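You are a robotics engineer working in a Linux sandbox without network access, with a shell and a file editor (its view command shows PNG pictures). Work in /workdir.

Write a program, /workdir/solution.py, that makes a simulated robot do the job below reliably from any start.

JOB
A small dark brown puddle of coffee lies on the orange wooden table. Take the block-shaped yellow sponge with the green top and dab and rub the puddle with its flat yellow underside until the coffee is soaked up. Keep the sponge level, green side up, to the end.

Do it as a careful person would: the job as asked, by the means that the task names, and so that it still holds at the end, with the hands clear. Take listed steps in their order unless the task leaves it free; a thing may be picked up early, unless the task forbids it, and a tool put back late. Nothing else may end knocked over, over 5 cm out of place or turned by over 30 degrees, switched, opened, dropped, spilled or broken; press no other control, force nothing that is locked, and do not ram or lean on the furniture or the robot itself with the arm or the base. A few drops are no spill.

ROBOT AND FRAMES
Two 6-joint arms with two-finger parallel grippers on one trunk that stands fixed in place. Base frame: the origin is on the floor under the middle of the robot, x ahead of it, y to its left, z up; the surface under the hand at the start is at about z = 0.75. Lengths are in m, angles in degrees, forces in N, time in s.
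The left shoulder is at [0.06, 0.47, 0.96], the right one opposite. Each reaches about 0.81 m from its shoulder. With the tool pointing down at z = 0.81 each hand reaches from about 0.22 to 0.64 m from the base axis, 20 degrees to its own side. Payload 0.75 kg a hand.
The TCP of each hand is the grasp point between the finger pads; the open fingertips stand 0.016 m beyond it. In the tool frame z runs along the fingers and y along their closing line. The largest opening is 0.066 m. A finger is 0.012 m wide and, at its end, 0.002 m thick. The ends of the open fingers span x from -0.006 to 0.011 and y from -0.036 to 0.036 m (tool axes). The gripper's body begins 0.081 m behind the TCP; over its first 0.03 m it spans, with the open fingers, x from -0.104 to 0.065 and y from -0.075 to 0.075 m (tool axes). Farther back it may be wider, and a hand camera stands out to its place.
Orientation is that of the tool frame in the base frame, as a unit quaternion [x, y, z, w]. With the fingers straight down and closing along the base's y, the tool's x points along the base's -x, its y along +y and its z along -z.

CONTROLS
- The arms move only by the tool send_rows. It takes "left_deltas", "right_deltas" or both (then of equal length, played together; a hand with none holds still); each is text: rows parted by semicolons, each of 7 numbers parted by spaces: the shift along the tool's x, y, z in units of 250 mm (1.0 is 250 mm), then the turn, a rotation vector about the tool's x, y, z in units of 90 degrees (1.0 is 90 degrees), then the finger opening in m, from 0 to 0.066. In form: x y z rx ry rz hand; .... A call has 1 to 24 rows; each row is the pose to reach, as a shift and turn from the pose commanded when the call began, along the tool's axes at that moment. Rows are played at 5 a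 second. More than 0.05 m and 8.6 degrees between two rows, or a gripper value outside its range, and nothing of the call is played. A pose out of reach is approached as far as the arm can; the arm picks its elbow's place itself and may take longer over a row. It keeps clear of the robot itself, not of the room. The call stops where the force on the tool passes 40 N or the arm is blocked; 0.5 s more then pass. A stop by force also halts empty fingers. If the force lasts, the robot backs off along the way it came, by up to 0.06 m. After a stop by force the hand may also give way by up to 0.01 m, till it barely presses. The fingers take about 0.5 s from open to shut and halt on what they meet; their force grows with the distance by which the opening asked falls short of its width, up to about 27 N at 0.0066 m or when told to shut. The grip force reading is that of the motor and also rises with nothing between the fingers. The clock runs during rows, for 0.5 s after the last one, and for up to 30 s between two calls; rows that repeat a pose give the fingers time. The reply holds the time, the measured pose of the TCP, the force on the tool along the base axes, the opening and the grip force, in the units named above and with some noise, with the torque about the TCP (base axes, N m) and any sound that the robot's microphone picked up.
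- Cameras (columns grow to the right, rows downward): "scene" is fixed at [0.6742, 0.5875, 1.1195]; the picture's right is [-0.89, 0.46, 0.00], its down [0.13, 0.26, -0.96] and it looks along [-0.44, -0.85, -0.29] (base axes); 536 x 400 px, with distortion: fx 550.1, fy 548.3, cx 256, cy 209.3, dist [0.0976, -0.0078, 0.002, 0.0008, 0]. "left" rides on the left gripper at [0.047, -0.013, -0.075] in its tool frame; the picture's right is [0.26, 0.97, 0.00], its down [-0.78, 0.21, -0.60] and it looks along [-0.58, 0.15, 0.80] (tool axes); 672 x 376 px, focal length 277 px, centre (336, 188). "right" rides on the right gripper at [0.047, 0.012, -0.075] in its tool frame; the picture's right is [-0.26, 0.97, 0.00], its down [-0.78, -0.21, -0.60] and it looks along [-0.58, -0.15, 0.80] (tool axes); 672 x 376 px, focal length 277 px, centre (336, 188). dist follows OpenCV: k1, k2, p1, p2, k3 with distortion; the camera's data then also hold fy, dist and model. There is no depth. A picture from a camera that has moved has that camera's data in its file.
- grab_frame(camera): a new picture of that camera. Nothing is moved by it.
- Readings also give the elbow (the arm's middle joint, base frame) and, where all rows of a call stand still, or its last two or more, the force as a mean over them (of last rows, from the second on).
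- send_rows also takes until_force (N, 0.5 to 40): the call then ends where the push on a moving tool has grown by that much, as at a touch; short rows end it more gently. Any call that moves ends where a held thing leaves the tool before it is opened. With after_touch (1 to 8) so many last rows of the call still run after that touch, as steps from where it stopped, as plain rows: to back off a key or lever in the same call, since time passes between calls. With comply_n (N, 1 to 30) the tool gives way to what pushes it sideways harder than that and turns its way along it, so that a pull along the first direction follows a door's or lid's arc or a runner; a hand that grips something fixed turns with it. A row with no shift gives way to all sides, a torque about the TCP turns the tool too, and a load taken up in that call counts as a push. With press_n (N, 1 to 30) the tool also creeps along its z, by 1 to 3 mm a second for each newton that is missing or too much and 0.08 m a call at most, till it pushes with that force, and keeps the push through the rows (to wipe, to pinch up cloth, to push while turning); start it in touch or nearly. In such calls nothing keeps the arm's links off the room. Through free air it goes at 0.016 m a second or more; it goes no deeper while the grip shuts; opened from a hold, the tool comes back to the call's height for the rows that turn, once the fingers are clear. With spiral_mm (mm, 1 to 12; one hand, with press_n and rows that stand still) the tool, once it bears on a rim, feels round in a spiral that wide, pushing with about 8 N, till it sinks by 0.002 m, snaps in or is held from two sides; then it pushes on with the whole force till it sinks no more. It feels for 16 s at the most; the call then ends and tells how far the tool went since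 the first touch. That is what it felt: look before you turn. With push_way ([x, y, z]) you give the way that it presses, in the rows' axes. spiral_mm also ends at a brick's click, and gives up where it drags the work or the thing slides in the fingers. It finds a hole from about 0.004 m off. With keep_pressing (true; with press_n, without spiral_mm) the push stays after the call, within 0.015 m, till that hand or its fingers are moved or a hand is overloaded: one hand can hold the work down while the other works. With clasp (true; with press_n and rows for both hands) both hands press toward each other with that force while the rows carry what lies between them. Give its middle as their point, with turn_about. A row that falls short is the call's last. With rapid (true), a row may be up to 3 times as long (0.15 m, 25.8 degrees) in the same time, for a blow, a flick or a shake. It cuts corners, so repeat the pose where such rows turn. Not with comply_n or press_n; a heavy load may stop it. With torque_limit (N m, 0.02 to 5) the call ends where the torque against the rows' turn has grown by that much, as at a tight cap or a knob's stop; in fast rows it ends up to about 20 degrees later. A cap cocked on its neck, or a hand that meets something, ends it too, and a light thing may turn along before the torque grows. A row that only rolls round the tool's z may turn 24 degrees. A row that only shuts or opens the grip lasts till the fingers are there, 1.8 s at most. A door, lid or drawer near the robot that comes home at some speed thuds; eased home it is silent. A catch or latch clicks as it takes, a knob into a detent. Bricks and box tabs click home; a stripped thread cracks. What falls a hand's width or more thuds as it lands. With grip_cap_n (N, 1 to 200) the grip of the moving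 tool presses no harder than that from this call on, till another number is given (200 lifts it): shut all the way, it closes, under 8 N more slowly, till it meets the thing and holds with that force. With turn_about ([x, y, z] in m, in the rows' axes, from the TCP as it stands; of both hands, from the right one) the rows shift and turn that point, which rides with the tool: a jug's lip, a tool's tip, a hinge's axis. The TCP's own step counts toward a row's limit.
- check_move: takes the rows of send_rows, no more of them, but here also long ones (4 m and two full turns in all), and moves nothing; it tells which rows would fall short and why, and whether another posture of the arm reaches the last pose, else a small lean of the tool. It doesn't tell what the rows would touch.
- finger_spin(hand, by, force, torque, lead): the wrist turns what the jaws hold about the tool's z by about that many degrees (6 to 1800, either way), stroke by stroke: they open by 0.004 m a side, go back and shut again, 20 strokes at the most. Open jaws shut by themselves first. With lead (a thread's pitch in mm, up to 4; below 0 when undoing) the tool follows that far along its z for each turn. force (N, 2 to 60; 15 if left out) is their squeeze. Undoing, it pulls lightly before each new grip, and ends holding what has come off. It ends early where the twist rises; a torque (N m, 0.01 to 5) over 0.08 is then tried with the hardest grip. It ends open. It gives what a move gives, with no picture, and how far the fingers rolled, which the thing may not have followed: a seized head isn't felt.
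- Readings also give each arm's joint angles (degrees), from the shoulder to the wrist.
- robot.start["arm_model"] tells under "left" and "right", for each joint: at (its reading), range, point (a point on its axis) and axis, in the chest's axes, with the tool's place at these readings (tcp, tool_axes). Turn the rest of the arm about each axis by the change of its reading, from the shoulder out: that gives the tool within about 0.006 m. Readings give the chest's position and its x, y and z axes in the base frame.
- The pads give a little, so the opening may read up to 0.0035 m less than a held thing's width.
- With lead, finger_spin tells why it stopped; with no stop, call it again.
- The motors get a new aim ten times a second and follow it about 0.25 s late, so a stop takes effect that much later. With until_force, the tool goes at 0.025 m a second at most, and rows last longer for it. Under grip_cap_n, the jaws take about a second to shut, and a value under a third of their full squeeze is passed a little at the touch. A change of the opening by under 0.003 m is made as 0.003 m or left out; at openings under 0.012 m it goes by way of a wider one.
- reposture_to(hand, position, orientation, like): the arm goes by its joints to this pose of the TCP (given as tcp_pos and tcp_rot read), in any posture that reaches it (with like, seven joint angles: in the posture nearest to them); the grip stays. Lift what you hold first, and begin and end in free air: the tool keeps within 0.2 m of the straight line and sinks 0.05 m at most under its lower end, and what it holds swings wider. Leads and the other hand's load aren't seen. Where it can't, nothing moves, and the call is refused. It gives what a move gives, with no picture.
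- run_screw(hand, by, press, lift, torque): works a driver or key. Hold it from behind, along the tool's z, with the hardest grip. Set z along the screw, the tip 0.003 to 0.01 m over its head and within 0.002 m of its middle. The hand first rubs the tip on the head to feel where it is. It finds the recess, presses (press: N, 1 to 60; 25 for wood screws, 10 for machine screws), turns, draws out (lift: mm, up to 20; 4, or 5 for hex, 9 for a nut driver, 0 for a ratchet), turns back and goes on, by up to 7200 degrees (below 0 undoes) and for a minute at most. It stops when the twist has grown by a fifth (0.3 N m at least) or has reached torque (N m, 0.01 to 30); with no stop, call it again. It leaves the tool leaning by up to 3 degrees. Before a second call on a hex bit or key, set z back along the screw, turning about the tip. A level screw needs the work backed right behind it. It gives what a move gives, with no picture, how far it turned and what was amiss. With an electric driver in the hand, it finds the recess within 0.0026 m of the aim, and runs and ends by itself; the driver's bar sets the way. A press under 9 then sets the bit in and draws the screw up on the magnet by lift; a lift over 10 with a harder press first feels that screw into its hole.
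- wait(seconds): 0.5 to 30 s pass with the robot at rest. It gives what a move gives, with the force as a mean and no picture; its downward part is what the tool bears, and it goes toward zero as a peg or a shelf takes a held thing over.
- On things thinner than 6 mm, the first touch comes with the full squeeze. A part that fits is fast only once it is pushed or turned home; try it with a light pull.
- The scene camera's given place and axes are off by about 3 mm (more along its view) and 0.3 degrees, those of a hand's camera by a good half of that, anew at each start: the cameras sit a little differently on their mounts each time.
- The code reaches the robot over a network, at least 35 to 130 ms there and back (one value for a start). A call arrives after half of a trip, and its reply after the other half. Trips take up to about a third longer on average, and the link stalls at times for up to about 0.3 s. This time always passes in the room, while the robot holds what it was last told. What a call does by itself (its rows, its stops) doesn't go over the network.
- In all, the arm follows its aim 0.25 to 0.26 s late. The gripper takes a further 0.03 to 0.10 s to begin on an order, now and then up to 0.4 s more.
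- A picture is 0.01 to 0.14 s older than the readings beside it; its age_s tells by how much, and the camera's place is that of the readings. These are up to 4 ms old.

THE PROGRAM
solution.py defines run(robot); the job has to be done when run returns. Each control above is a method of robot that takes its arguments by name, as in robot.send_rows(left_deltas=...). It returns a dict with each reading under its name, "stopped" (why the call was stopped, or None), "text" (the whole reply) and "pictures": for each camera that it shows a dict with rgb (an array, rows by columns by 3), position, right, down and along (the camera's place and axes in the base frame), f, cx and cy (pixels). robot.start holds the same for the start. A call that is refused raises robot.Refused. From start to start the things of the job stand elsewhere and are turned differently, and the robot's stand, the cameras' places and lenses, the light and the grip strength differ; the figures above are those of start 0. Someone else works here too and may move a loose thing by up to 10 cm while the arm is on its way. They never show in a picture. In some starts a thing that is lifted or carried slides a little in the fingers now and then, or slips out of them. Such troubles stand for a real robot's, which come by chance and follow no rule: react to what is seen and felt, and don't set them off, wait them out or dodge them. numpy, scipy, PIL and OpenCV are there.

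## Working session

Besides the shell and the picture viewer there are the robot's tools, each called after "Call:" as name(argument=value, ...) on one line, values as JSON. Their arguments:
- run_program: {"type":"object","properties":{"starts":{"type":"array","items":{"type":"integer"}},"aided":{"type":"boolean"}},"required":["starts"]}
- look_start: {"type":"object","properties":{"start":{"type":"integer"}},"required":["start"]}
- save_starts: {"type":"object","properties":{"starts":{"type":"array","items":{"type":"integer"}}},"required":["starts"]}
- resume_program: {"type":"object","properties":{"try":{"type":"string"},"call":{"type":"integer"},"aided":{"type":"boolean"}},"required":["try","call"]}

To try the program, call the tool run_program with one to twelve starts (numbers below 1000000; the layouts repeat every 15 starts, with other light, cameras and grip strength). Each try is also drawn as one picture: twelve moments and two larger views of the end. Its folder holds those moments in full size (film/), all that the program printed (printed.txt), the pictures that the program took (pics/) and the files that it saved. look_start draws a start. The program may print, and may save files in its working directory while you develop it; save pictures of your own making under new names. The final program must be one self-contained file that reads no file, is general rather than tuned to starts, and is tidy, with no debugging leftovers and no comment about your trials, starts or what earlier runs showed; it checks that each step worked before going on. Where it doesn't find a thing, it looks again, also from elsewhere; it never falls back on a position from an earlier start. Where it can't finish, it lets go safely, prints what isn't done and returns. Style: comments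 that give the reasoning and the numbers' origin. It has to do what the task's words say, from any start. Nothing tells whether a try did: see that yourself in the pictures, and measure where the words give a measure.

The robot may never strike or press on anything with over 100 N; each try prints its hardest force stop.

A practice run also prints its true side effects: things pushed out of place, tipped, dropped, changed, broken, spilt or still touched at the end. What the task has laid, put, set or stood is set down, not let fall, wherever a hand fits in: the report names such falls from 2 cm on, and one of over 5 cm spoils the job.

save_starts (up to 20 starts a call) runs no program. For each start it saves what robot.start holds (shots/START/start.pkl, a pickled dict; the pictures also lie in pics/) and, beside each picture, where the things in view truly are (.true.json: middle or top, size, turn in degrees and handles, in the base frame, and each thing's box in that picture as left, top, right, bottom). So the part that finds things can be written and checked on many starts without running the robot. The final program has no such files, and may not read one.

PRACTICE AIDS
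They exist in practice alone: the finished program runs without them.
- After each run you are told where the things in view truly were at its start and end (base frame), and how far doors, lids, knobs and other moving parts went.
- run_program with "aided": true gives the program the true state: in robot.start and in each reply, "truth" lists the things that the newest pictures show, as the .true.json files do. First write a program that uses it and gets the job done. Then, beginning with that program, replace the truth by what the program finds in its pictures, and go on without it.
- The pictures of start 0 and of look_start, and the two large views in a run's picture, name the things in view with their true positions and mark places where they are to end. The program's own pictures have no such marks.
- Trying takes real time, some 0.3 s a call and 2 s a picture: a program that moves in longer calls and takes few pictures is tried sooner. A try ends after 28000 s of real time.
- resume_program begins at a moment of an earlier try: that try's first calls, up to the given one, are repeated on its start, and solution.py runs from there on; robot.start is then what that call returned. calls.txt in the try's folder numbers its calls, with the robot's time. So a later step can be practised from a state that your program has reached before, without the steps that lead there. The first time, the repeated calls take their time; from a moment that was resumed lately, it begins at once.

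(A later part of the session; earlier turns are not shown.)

View /workdir/dev/t.png

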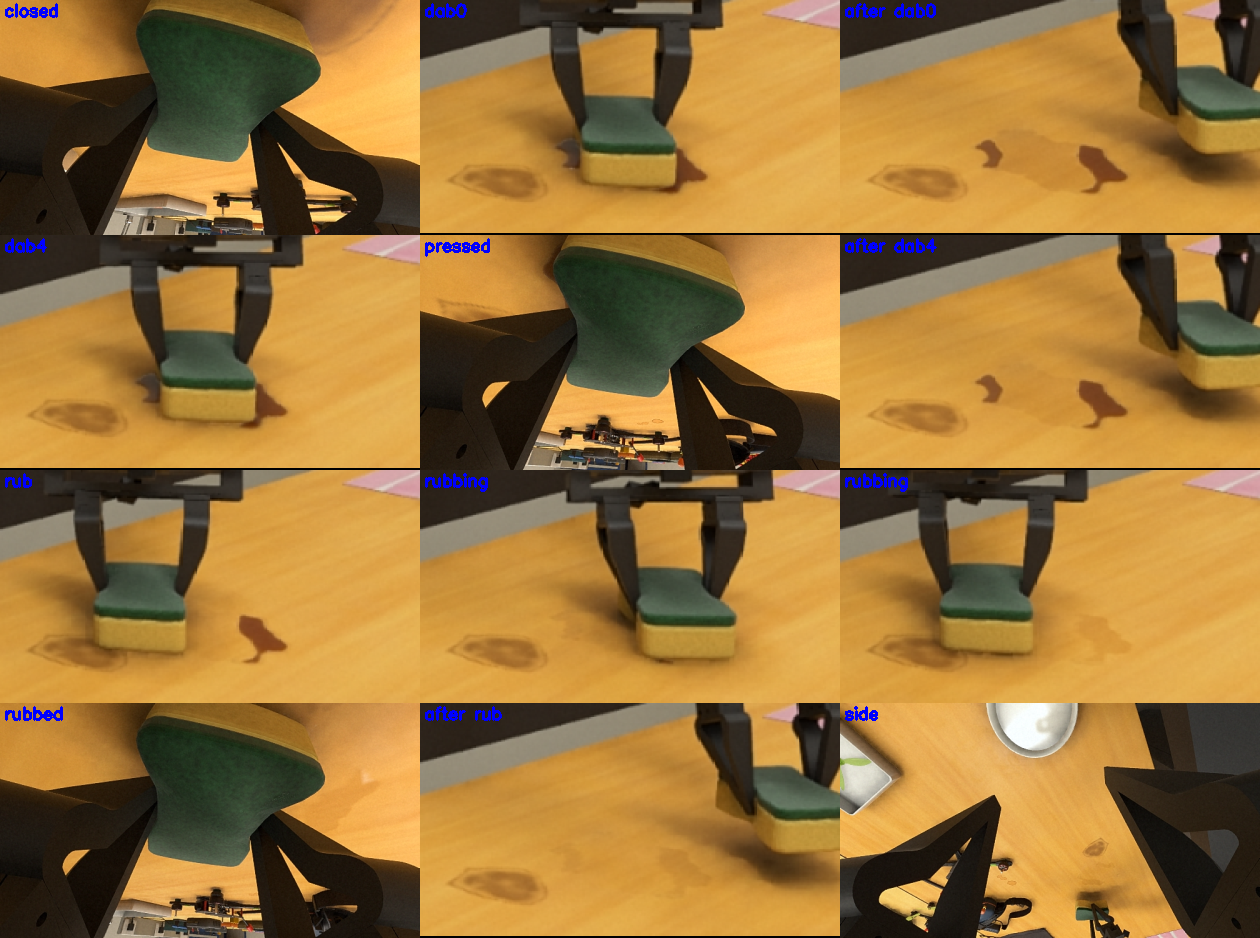

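```bash
cd /workdir; ls; ls dev runs; cat dev/vis.py; cat dev/lib.py
```

```text
dev
pics
runs
shots
solution.py
start0
dev:
a1.py
a2.py
a3.py
a4.py
a5.py
a6.py
e1.py
e2.py
e3.py
e4.py
e5.py
e6.py
e7.py
fing.pkl
lib.py
lst.py
m_a.png
m_b.png
m_c.png
m_d.png
mont.py
rect.py
show.sh
t.png
vis.py
vl.py

runs:
002_start7
003_start0
004_start1
005_start1
006_start1
007_start1
008_start1
009_start13
import cv2
import numpy as np
from scipy.ndimage import map_coordinates
from scipy.optimize import least_squares
from scipy.spatial.transform import Rotation as Rot

TABLE_Z = 0.75
SPONGE = np.array([0.090, 0.060, 0.032])
UP = np.array([0.0, 0.0, 1.0])


def turn(axis, degrees):
    return Rot.from_euler(axis, degrees, degrees=True).as_matrix()


def heading(rot):
    return np.degrees(np.arctan2(rot[1, 0], rot[0, 0]))


class View:
    def __init__(self, picture):
        self.rgb = np.asarray(picture["rgb"], np.float32)
        self.pos = np.array(picture["position"], float)
        self.axes = np.array([picture[k] for k in ("right", "down", "along")], float)
        self.K = np.array([[picture["f"], 0, picture["cx"]], [0, picture.get("fy", picture["f"]), picture["cy"]], [0, 0, 1]], float)
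        self.dist = np.array(picture.get("dist", np.zeros(5)), float)

    def project(self, points):
        c = (np.asarray(points) - self.pos) @ self.axes.T
        depth = np.maximum(c[..., 2], 1e-3)
        x, y = c[..., 0] / depth, c[..., 1] / depth
        k1, k2, p1, p2, k3 = self.dist
        r2 = np.minimum(x * x + y * y, 4.0)
        gain = 1 + r2 * (k1 + r2 * (k2 + r2 * k3))
        u = x * gain + 2 * p1 * x * y + p2 * (r2 + 2 * x * x)
        v = y * gain + 2 * p2 * x * y + p1 * (r2 + 2 * y * y)
        return np.stack([u, v], -1) * np.diag(self.K)[:2] + self.K[:2, 2]

    def on_plane(self, pixels, z):
        xy = cv2.undistortPoints(np.asarray(pixels, float).reshape(-1, 1, 2), self.K, self.dist)[:, 0]
        rays = np.c_[xy, np.ones(len(xy))] @ self.axes
        return self.pos + rays * ((z - self.pos[2]) / np.minimum(rays[:, 2], -1e-3))[:, None]


def sample(image, pixels):
    return map_coordinates(image, [pixels[..., 1], pixels[..., 0]], order=1, mode="nearest")


def find_edges(image, points, normals, reach=3.5):
    t = np.linspace(-reach, reach, 29)
    profile = sample(image, points[:, None] + normals[:, None] * t[:, None])
    dark, bright = profile[:, :3].mean(1), profile[:, -3:].mean(1)
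    share = np.clip((profile - dark[:, None]) / np.maximum(bright - dark, 1)[:, None], 0, 1)
    shift = (0.5 - share.mean(1)) * (t[1] - t[0]) * len(t)
    return points + normals * shift[:, None], (bright - dark) / (bright + dark + 10)


FINGER_TIP = np.array([[0.0128, 0.0353, 0.001], [0.009, 0.033, 0.016], [-0.0013, 0.033, 0.016], [-0.0035, 0.033, 0.001]])


def mount_error(view, tcp, rot):
    a = np.concatenate([FINGER_TIP[:-1] * [1, s, 1] for s in (1, -1)]) @ rot.T + tcp
    b = np.concatenate([FINGER_TIP[1:] * [1, s, 1] for s in (1, -1)]) @ rot.T + tcp
    t = np.linspace(0.2, 0.8, 8)[:, None, None]
    points = (a + (b - a) * t).reshape(-1, 3)
    along = view.project(b) - view.project(a)
    normals = along[:, ::-1] * [1, -1] / np.linalg.norm(along, axis=1)[:, None]
    normals = np.tile(normals * np.repeat([-1, 1], 3)[:, None], (len(t), 1))
    light = cv2.GaussianBlur(view.rgb.max(2), (0, 0), 0.6)
    steps = np.arange(-0.006, 0.0061, 0.00075)
    grid = np.stack(np.meshgrid(steps, steps, steps), -1).reshape(-1, 3)
    pixels = view.project(points - (grid @ rot.T)[:, None])
    inner, outer = sample(light, pixels - 2 * normals), sample(light, pixels + 2 * normals)
    offset = grid[np.argmax(((outer - inner) / (outer + inner + 10)).mean(1))]
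    for _ in range(2):
        edges, contrast = find_edges(light, view.project(points - rot @ offset), normals)
        good = contrast > 0.25
        fit = least_squares(lambda o: np.r_[((view.project(points - rot @ o) - edges) * normals).sum(1)[good], o / 0.004], offset, loss="soft_l1", f_scale=0.5, x_scale=0.001)
        offset = fit.x
    return offset, good.mean(), np.median(np.abs(fit.fun[:-3]))


def green_layer(L=0.0944, W=0.064, radius=0.0075, bevel=0.002, depth=0.0072):
    points = []
    for inset, z in ((bevel, 0), (0.3 * bevel, -0.3 * bevel), (0, -bevel), (0, -depth)):
        for k, sign in enumerate(((1, 1), (-1, 1), (-1, -1), (1, -1))):
            for a in np.radians(90 * k + np.linspace(0, 90, 6)):
                xy = (np.array([L, W]) / 2 - radius) * sign + (radius - inset) * np.array([np.cos(a), np.sin(a)])
                points.append([*xy, z])
    return np.array(points)


GREEN_LAYER = green_layer()


def green_patches(view):
    r, g, b = cv2.split(cv2.GaussianBlur(view.rgb, (0, 0), 1.0))
    mask = ((g > 1.12 * r + 4) & (g > b + 2)).astype(np.uint8)
    mask = cv2.morphologyEx(mask, cv2.MORPH_OPEN, np.ones((3, 3), np.uint8))
    soft = cv2.GaussianBlur(mask.astype(np.float32), (0, 0), 2.0)
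    gy, gx = np.gradient(soft)
    height, width = mask.shape
    patches = []
    for contour in cv2.findContours(mask, cv2.RETR_EXTERNAL, cv2.CHAIN_APPROX_NONE)[0]:
        if cv2.contourArea(contour) < 250:
            continue
        outline = contour[:, 0].astype(float)
        p = outline[(outline > 4).all(1) & (outline < [width - 5, height - 5]).all(1)][::2]
        n = -np.c_[sample(gx, p), sample(gy, p)]
        n /= np.linalg.norm(n, axis=1)[:, None] + 1e-9
        edges, contrast = find_edges(view.rgb[..., 0], p + n, n, 4.0)
        patches.append((outline, edges[contrast > 0.25]))
    return patches


def outside_by(view, pos, rot, pixels, model=None):
    model = GREEN_LAYER if model is None else model
    drawn = view.project(model @ rot.T + pos)
    hull = drawn[cv2.convexHull(drawn.astype(np.float32), returnPoints=False)[:, 0]]
    side = np.roll(hull, -1, 0) - hull
    normal = side[:, ::-1] * [1, -1] / (np.linalg.norm(side, axis=1)[:, None] + 1e-9)
    return (pixels @ normal.T - (hull * normal).sum(1)).max(1)


def fit_pose(view, edges, pos, rot, spread, model=None):
    spread = np.asarray(spread, float)
    def pose(x):
        d = x * spread
        return pos + d[:3], Rot.from_rotvec(d[3:], degrees=True).as_matrix() @ rot
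    weight = np.sqrt(min(1.0, 40 / len(edges))) / 0.5
    def residual(x):
        return np.r_[weight * outside_by(view, *pose(x), edges, model), x]
    x = least_squares(residual, np.zeros(6), loss="soft_l1", f_scale=weight * 2, max_nfev=30).x
    x = least_squares(residual, x, loss="soft_l1", f_scale=weight * 0.7, max_nfev=30).x
    miss = np.abs(outside_by(view, *pose(x), edges, model))
    return (*pose(x), miss)


def guess_pose(view, outline):
    flat = view.on_plane(outline, TABLE_Z + SPONGE[2] - 0.003)[:, :2]
    (x, y), (a, b), angle = cv2.minAreaRect((flat * 1000).astype(np.float32))
    return np.array([x / 1000, y / 1000, TABLE_Z + SPONGE[2]]), turn("z", angle + (90 if b > a else 0)), max(a, b) / 1000, min(a, b) / 1000
import numpy as np, pickle, time
from scipy.spatial.transform import Rotation as Rot
np.set_printoptions(precision=4,suppress=True,linewidth=200)
DOWN=np.array([[-1,0,0],[0,1,0],[0,0,-1.]])
def orient(yaw,tilt=0):
    return Rot.from_euler('z',yaw,degrees=True).as_matrix()@Rot.from_euler('y',-tilt,degrees=True).as_matrix()@DOWN
LOG=[]
def save():
    pickle.dump(LOG,open('log.pkl','wb'))
class Arm:
    def __init__(s,robot,side):
        s.robot=robot;s.side=side;s.r=robot.start
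        s.cp=s.pos.copy(); s.cR=s.rot.copy(); s.w=0.066
    @property
    def pos(s): return np.array(s.r[s.side+'_tcp_pos'])
    @property
    def rot(s): return Rot.from_quat(s.r[s.side+'_tcp_rot']).as_matrix()
    def rows(s,poses):
        out=[]
        for p,R,w in poses:
            d=s.cR.T@(p-s.cp)/0.25; rv=Rot.from_matrix(s.cR.T@R).as_rotvec(degrees=True)/90
            out.append(' '.join(f'{v:.5f}' for v in [*d,*rv,w]))
        return '; '.join(out)
    def play(s,poses,tag='',**kw):
        s.r=s.robot.send_rows(**{s.side+'_deltas':s.rows(poses)},**kw)
        s.cp,s.cR,s.w=poses[-1]
        if s.r['stopped'] and 'now the measured' in s.r['stopped']: s.cp,s.cR=s.pos,s.rot
        s.show(tag)
        return s.r
    def show(s,tag):
        e=s.pos-s.cp; er=Rot.from_matrix(s.rot@s.cR.T).as_rotvec(degrees=True)
        print(f"{tag} t={s.r['clock']} pos={s.pos} err={np.round(e*1000,1)} rerr={np.round(er,1)} F={s.r[s.side+'_ft_force']} w={s.r[s.side+'_width']} g={s.r[s.side+'_grasp_force']} stop={s.r['stopped']} q={s.r[s.side+'_joint angles']}")
        LOG.append((tag,{k:v for k,v in s.r.items() if k!='pictures'}))
    def move(s,p,R=None,w=None,step=0.03,astep=7,hold=0,tag='',**kw):
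        p=np.array(p,float); R=s.cR if R is None else R; w=s.w if w is None else w
        rv=Rot.from_matrix(s.cR.T@R).as_rotvec()
        n=max(1,int(np.ceil(max(np.linalg.norm(p-s.cp)/step,np.degrees(np.linalg.norm(rv))/astep))))
        poses=[(s.cp+(p-s.cp)*k/n,s.cR@Rot.from_rotvec(rv*k/n).as_matrix(),w) for k in range(1,n+1)]
        poses+=[poses[-1]]*hold
        while poses:
            s.play(poses[:24],tag,**kw); poses=poses[24:]
        return s.r
def grab(robot,cam,tag=''):
    r=robot.grab_frame(camera=cam)
    d=dict(r); d['pictures']={k:dict(v) for k,v in r['pictures'].items()}
    LOG.append((tag,d))
    return d
def sponge_truth(r):
    t=[t for t in r['truth']['things'] if t['name']=='sponge'][0] if isinstance(r['truth'],dict) else [t for t in r['truth'] if t['name']=='sponge'][0]
    c=np.array(t['corners']); e1=(c[1]-c[0]+c[2]-c[3])[:2]; e2=(c[2]-c[1]+c[3]-c[0])[:2]
    e=e1 if np.linalg.norm(e1)>np.linalg.norm(e2) else e2
    return np.array(t['centre']),np.degrees(np.arctan2(e[1],e[0]))
class Chain:
    def __init__(s,start,side):
        m=start['arm_model'][side]; keep=[0,1,3,4,5,6]; s.keep=keep
        C=np.array(start['chest position'])
        s.at=np.radians(np.array(m['at'])[keep]); s.pt=np.array(m['point'])[keep]+C
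        s.ax=np.array(m['axis'])[keep]; s.ax/=np.linalg.norm(s.ax,axis=1)[:,None]
        s.tcp=np.array(m['tcp'])+C; s.R=Rot.from_matrix(np.array(m['tool_axes']).T).as_matrix()
    def fk(s,q):
        R=np.eye(3);t=np.zeros(3);A=[];P=[]
        for a,p,d in zip(s.ax,s.pt,q-s.at):
            A.append(R@a);P.append(R@p+t)
            Q=Rot.from_rotvec(a*d).as_matrix(); t=R@(p-Q@p)+t; R=R@Q
        pos=R@s.tcp+t; A=np.array(A)
        return pos,R@s.R,np.vstack([np.cross(A,pos-np.array(P)).T,A.T])
    def ik(s,p,R,q):
        q=q.copy()
        for _ in range(50):
            a,B,J=s.fk(q); e=np.r_[p-a,Rot.from_matrix(R@B.T).as_rotvec()]
            if np.abs(e).max()<1e-6: break
            d=np.linalg.solve(J.T@J+1e-6*np.eye(6),J.T@e); q+=d/max(1,np.abs(d).max()/0.3)
        return q
STICK=np.radians([0.13,1.25,0.5,0.15,0.25,0.2])
def diff(p,R,p0,R0): return np.r_[p-p0,Rot.from_matrix(R@R0.T).as_rotvec()]
def plus(p,R,d): return p+d[:3],Rot.from_rotvec(d[3:]).as_matrix()@R
class Arm2(Arm):
    def __init__(s,robot,side):
        super().__init__(robot,side); s.cR=DOWN.copy(); s.ch=Chain(robot.start,side); s.bias=np.zeros(6)
    @property
    def q(s): return np.radians(np.array(s.r[s.side+'_joint angles'])[s.ch.keep])
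    def go(s,p,R,w=None,learn=True,tag='go',step=0.03,**kw):
        q=s.q; a,B,_=s.ch.fk(q)
        qd=s.ch.ik(*plus(a,B,diff(p,R,s.pos,s.rot)),q); J=s.ch.fk(qd)[2]
        lead=J@(STICK*np.clip((qd-q)/np.radians(0.15),-1,1))
        s.move(*plus(p,R,s.bias+lead),w=w,hold=1,step=step,tag=tag,**kw)
        e=diff(p,R,s.pos,s.rot)
        if learn: s.bias+=0.8*e
        print('     miss',np.round(R.T@e[:3]*1000,1),np.round(np.degrees(R.T@e[3:]),1))
        return e
import builtins
OUT=[]
def print(*a): OUT.append(' '.join(str(x) for x in a))
def save():
    pickle.dump(LOG,open('log.pkl','wb')); open('out.txt','w').write('\n'.join(OUT)+'\n')
def corners(r):
    t=[t for t in r['truth'] if t['name']=='sponge']
    return (t[0]['centre'],t[0]['top_z'],[c[2] for c in t[0]['corners']]) if t else None
class Exp:
    def __init__(s,robot,side,top,S):
        s.robot=robot;s.side=side;s.a=Arm2(robot,side);s.top=top;s.S=S;s.tilt=0
        s.off=mount_error(View(robot.start['pictures'][side]),s.a.pos,s.a.rot)[0]
    def look(s,tag,keep=True):
        a=s.a;g=grab(s.robot,s.side,tag); v=View(g['pictures'][s.side]); v.pos=v.pos+a.rot@s.off
        o,e=max(green_patches(v),key=lambda p:len(p[0]))
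        p,R,miss=fit_pose(v,e,s.top,s.S,[.02,.02,.02,5,5,10])
        t1,t2=[R.T@(a.pos+a.rot@[0,k*0.033,0.016]-p) for k in (1,-1)]; rel=Rot.from_matrix(R.T@a.rot@orient(0,s.tilt).T).as_rotvec(degrees=True)
        print('  LOOK',tag,'tips',np.round(t1*1000,1),np.round(t2*1000,1),'rel',np.round(rel,1),'fit',miss.mean().round(2),corners(g),'w',a.r[s.side+'_width'],a.r[s.side+'_grasp_force'])
        if keep:
            assert p[2]<0.797 and R[2,2]>0.98,'sponge not flat'
            s.top,s.S=p,R
        return p,R
    def at(s,k,y,z,roll,x=0):
        G=s.S@turn('x',-k*roll)@orient(0,s.tilt)
        return s.top+s.S@[x,k*y,z]-G@[0.004,k*0.033,0.016],G
    def enter(s,k,depth=0.025):
        a=s.a
        a.go(s.top+s.S@[-0.02-0.001*s.tilt,0,0.016+0.045],s.S@orient(0,s.tilt),w=0.066)
        s.look('survey')
        for z in (0.02,0.010,0.004): a.go(*s.at(k,0.038,z,11))
        s.look('near')
        for z in (-0.003,-0.009): a.go(*s.at(k,0.038,z,11))
        a.go(*s.at(k,0.029,-0.009,11),step=0.003)
        for i in (1,2,3): a.go(*s.at(k,0.029-0.002*i,-0.009,11*(1-i/3)),learn=False)
        for z in (-0.016,-depth): a.go(*s.at(k,0.023,z,0),learn=False,step=0.004)
        s.top=s.top-s.S@[0,k*0.010,0]
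        s.look('in',False)
    def leave(s,k,depth=0.025):
        a=s.a
        a.move(a.cp,w=0.066,hold=4); s.look('opened',False)
        a.go(*s.at(k,0.031,-0.014,0),learn=False,step=0.004)
        a.go(*s.at(k,0.025,-0.012,15),learn=False,step=0.002); s.look('unrolled',False)
        a.go(*s.at(k,0.035,-0.012,15),learn=False,step=0.004); s.look('aside',False)
        a.go(*s.at(k,0.037,0.03,15),learn=False,step=0.01)
```

```bash
cd /workdir; cat dev/e6.py; echo ------; cat dev/e7.py; echo -----; cat dev/a4.py; echo ----; cat dev/mont.py dev/rect.py dev/vl.py dev/show.sh; nproc; free -g
```

```text
def run(robot):
    try:
        c,yaw=sponge_truth(robot.start)
        yaw=(yaw+90)%180-90
        x=Exp(robot,'right',c+[0,0,.016],turn('z',yaw)); a=x.a
        a.go(x.top+[0,0,0.08]-x.S[:,0]*0.025,orient(yaw),learn=False)
        for k,mode in ((1,'roll'),(-1,'roll'),(1,'roll'),(-1,'roll'),(1,'back'),(-1,'back'),(1,'roll'),(-1,'roll')):
            print('LOOK ----',k,mode)
            x.enter(k)
            a.move(a.cp,w=0.046,hold=4)
            a.move(a.cp,w=0.066,hold=4); x.look('opened')
            for z in (-0.016,-0.011,-0.009): a.go(*x.at(k,0.031,z,0),step=0.004)
            x.look('shallow',False)
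            if mode=='roll':
                for i in (1,2,3,4): a.go(*x.at(k,0.031-0.002*i,-0.009,3*i))
                x.look('unrolled',False)
                a.go(*x.at(k,0.032,-0.009,12),step=0.004); x.look('aside',False)
                a.go(*x.at(k,0.034,0.008,12),step=0.005); x.look('out',False)
            else:
                for i in (1,2,3):
                    a.go(*x.at(k,0.033,-0.012,0,-0.02*i),step=0.005); x.look('back',False)
                a.go(*x.at(k,0.033,0.008,0,-0.06),step=0.005); x.look('out',False)
        x.look('end',False)
    finally: save()
------
def run(robot):
    try:
        c,yaw=sponge_truth(robot.start)
        yaw=(yaw+90)%180-90
        b=Arm2(robot,'right'); b.move([0.33,-0.28,1.0],orient(70))
        x=Exp(robot,'left',c+[0,0,.016],turn('z',yaw)); a=x.a; x.tilt=20
        a.go(x.top+[0,0,0.09]-x.S[:,0]*0.04,orient(yaw,20),learn=False)
        x.enter(1,0.022)
        a.go(*x.at(1,0.033,-0.022,0)); x.look('seated')
        a.move(a.cp,w=0.046,hold=4); x.look('closed',False)
        p0,R0=a.pos,a.rot; N=x.S[:,2]
        shift=p0-c; 
        P=np.array([0.415,0.10,0.766])+shift
        sh=np.array([0.06,0.47,0])
        G=turn('z',-47-yaw)@R0
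        def arc(deg,dz,dr=0):
            T=turn('z',deg); u=(P-sh)*[1,1,0]; u/=np.linalg.norm(u)
            return sh+T@(P-sh+u*dr)+[0,0,dz],T@G
        def peek(tag):
            a.go(a.pos+[0,0,0.025],a.rot,learn=False); a.go(*arc(14,0.025),learn=False); g=grab(robot,'scene',tag); print('LOOK',tag,corners(g))
        def down(deg,dz,dr=0,tag=''):
            a.go(*arc(deg,0.015,dr)); a.go(*arc(deg,0.006,dr)); a.go(*arc(deg,dz,dr),learn=False,step=0.003)
            g=grab(robot,'scene',tag); print('LOOK',tag,corners(g),a.pos[2]-p0[2],a.r['left_ft_force'])
        a.go(p0+[0,0,0.025],R0,learn=False)
        down(0,0.0,tag='dab0'); peek('after dab0')
        down(0,-0.004,tag='dab4'); robot.wait(seconds=2); x.look('pressed',False); peek('after dab4')
        down(-5,-0.004,tag='rub')
        for d in (5,-5): a.go(*arc(d,-0.004),learn=False,step=0.01); g=grab(robot,'scene','rubbing'); print('LOOK rub',corners(g),a.pos[2]-p0[2],a.r['left_ft_force'])
        x.look('rubbed',False); peek('after rub')
        grab(robot,'right','side')
    finally: save()
-----
from vis import *
import vis,json,glob,pickle,time
from mont import load
from lib import sponge_truth
np.set_printoptions(precision=2,suppress=True,linewidth=200)
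def truth(s):
    for f in glob.glob(f'/workdir/shots/{s}/pics/*.true.json'):
        try: return sponge_truth({'truth':json.load(open(f))})
        except IndexError: pass
if __name__=='__main__':
  for s in range(20):
    d=load(s);c,yaw=truth(s);o=f'{s:2}'
    for side in ('right','left'):
        t=time.time()
        off,g,m=mount_error(View(d['pictures'][side]),np.array(d[side+'_tcp_pos']),Rot.from_quat(d[side+'_tcp_rot']).as_matrix())
        o+=f' {off*1000} {g:.2f} {m:.2f}'
    v=View(d['pictures']['scene'])
    for outline,edges in green_patches(v):
        p,R,a,b=guess_pose(v,outline)
        if len(edges)<10: continue
        p,R,miss=fit_pose(v,edges,p,R,[.03,.03,.002,.3,.3,30])
        o+=f' | {a:.3f} {b:.3f} err {(p-c-[0,0,.016])*1000} {(heading(R)-yaw+90)%180-90:.1f} miss {np.mean(miss):.2f}'
    print(o)
----
import pickle, numpy as np, cv2, sys
def load(s): return pickle.load(open(f'/workdir/shots/{s}/start.pkl','rb'))
if __name__=='__main__':
    for name,ss in (('a',range(0,5)),('b',range(5,10)),('c',range(10,15)),('d',range(15,20))):
        rows=[]
        for s in ss:
            d=load(s)['pictures']
            ims=[]
            for c in ('scene','right','left'):
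                im=d[c]['rgb']
                im=cv2.resize(im,(int(im.shape[1]*330/im.shape[0]),330),interpolation=cv2.INTER_AREA)
                ims.append(im)
            r=np.hstack(ims).copy()
            cv2.putText(r,str(s),(5,25),0,0.9,(255,0,0),2)
            rows.append(r)
        w=max(r.shape[1] for r in rows)
        rows=[np.pad(r,((0,0),(0,w-r.shape[1]),(0,0))) for r in rows]
        cv2.imwrite(f'/workdir/dev/m_{name}.png',np.vstack(rows)[:,:,::-1])
import numpy as np, cv2
from mont import load
def project(p,P):
    d=P-p['position']
    x=d@p['right']; y=d@p['down']; z=d@p['along']
    z=np.where(z>1e-3,z,1e-3)
    x=x/z;y=y/z
    if 'dist' in p:
        k1,k2,p1,p2,k3=p['dist']; r2=np.minimum(x*x+y*y,4)
        g=1+k1*r2+k2*r2**2+k3*r2**3
        x,y=x*g+2*p1*x*y+p2*(r2+2*x*x), y*g+p1*(r2+2*y*y)+2*p2*x*y
    return p['f']*x+p['cx'],p.get('fy',p['f'])*y+p['cy']
def top(p,z=0.75,res=0.0015,x0=0.2,x1=0.75,y0=-0.45,y1=0.3):
    xs=np.arange(x1,x0,-res); ys=np.arange(y1,y0,-res)
    X,Y=np.meshgrid(xs,ys,indexing='ij')
    u,v=project(p,np.stack([X,Y,np.full_like(X,z)],-1))
    im=cv2.remap(p['rgb'],u.astype('f4'),v.astype('f4'),cv2.INTER_LINEAR)
    for x in np.arange(0.2,0.75,0.1): cv2.line(im,(0,int((x1-x)/res)),(im.shape[1],int((x1-x)/res)),(0,0,255),1)
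    for y in np.arange(-0.4,0.3,0.1): cv2.line(im,(int((y1-y)/res),0),(int((y1-y)/res),im.shape[0]),(0,0,255) if abs(y)>0.01 else (255,0,0),1)
    return im
if __name__=='__main__':
    rows=[]
    for s in (0,1,4,7,10):
        d=load(s)['pictures']
        rows.append(np.hstack([top(d[c]) for c in ('scene','right','left')]))
    cv2.imwrite('t.png',np.vstack(rows)[:,:,::-1])
    for s in range(20):
        p=load(s)['pictures']['scene']; print(s,p['f'],p['fy'],p['cx'],p['cy'],p['dist'])
import pickle,sys,cv2,numpy as np
def sheet(ims,out,cols=3,w=500):
    t=[]
    for tag,im in ims:
        im=cv2.resize(np.ascontiguousarray(im),(w,int(im.shape[0]*w/im.shape[1])),interpolation=cv2.INTER_AREA)
        cv2.putText(im,tag,(4,16),0,0.55,(0,0,255),2); t.append(im)
    rows=[]
    for i in range(0,len(t),cols):
        r=t[i:i+cols]; h=max(a.shape[0] for a in r)
        r=np.hstack([np.pad(a,((0,h-a.shape[0]),(0,0),(0,0))) for a in r])
        rows.append(np.pad(r,((0,0),(0,cols*w-r.shape[1]),(0,0))))
    cv2.imwrite(out,np.vstack(rows)[:,:,::-1])
if __name__=='__main__':
    L=pickle.load(open(sys.argv[1]+'/log.pkl','rb'))
    ims=[(tag,p['rgb']) for tag,r in L if 'pictures' in r for p in r['pictures'].values()]
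    if len(sys.argv)>4: ims=eval('ims['+sys.argv[4]+']')
    sheet(ims,'/workdir/dev/t.png',int(sys.argv[2]) if len(sys.argv)>2 else 3,int(sys.argv[3]) if len(sys.argv)>3 else 500)
grep -E 'miss|LOOK' $1/printed.txt | sed -e 's/  */ /g' | tr -d '\n' | sed 's/LOOK/\nLOOK/g; s/ miss \[/ m[/g; s/\] \[[^]]*\] m\[/] m[/g'; echo
2
               total        used        free      shared  buff/cache   available
Mem:               3           0           3           0           0           3
Swap:              0           0           0
```

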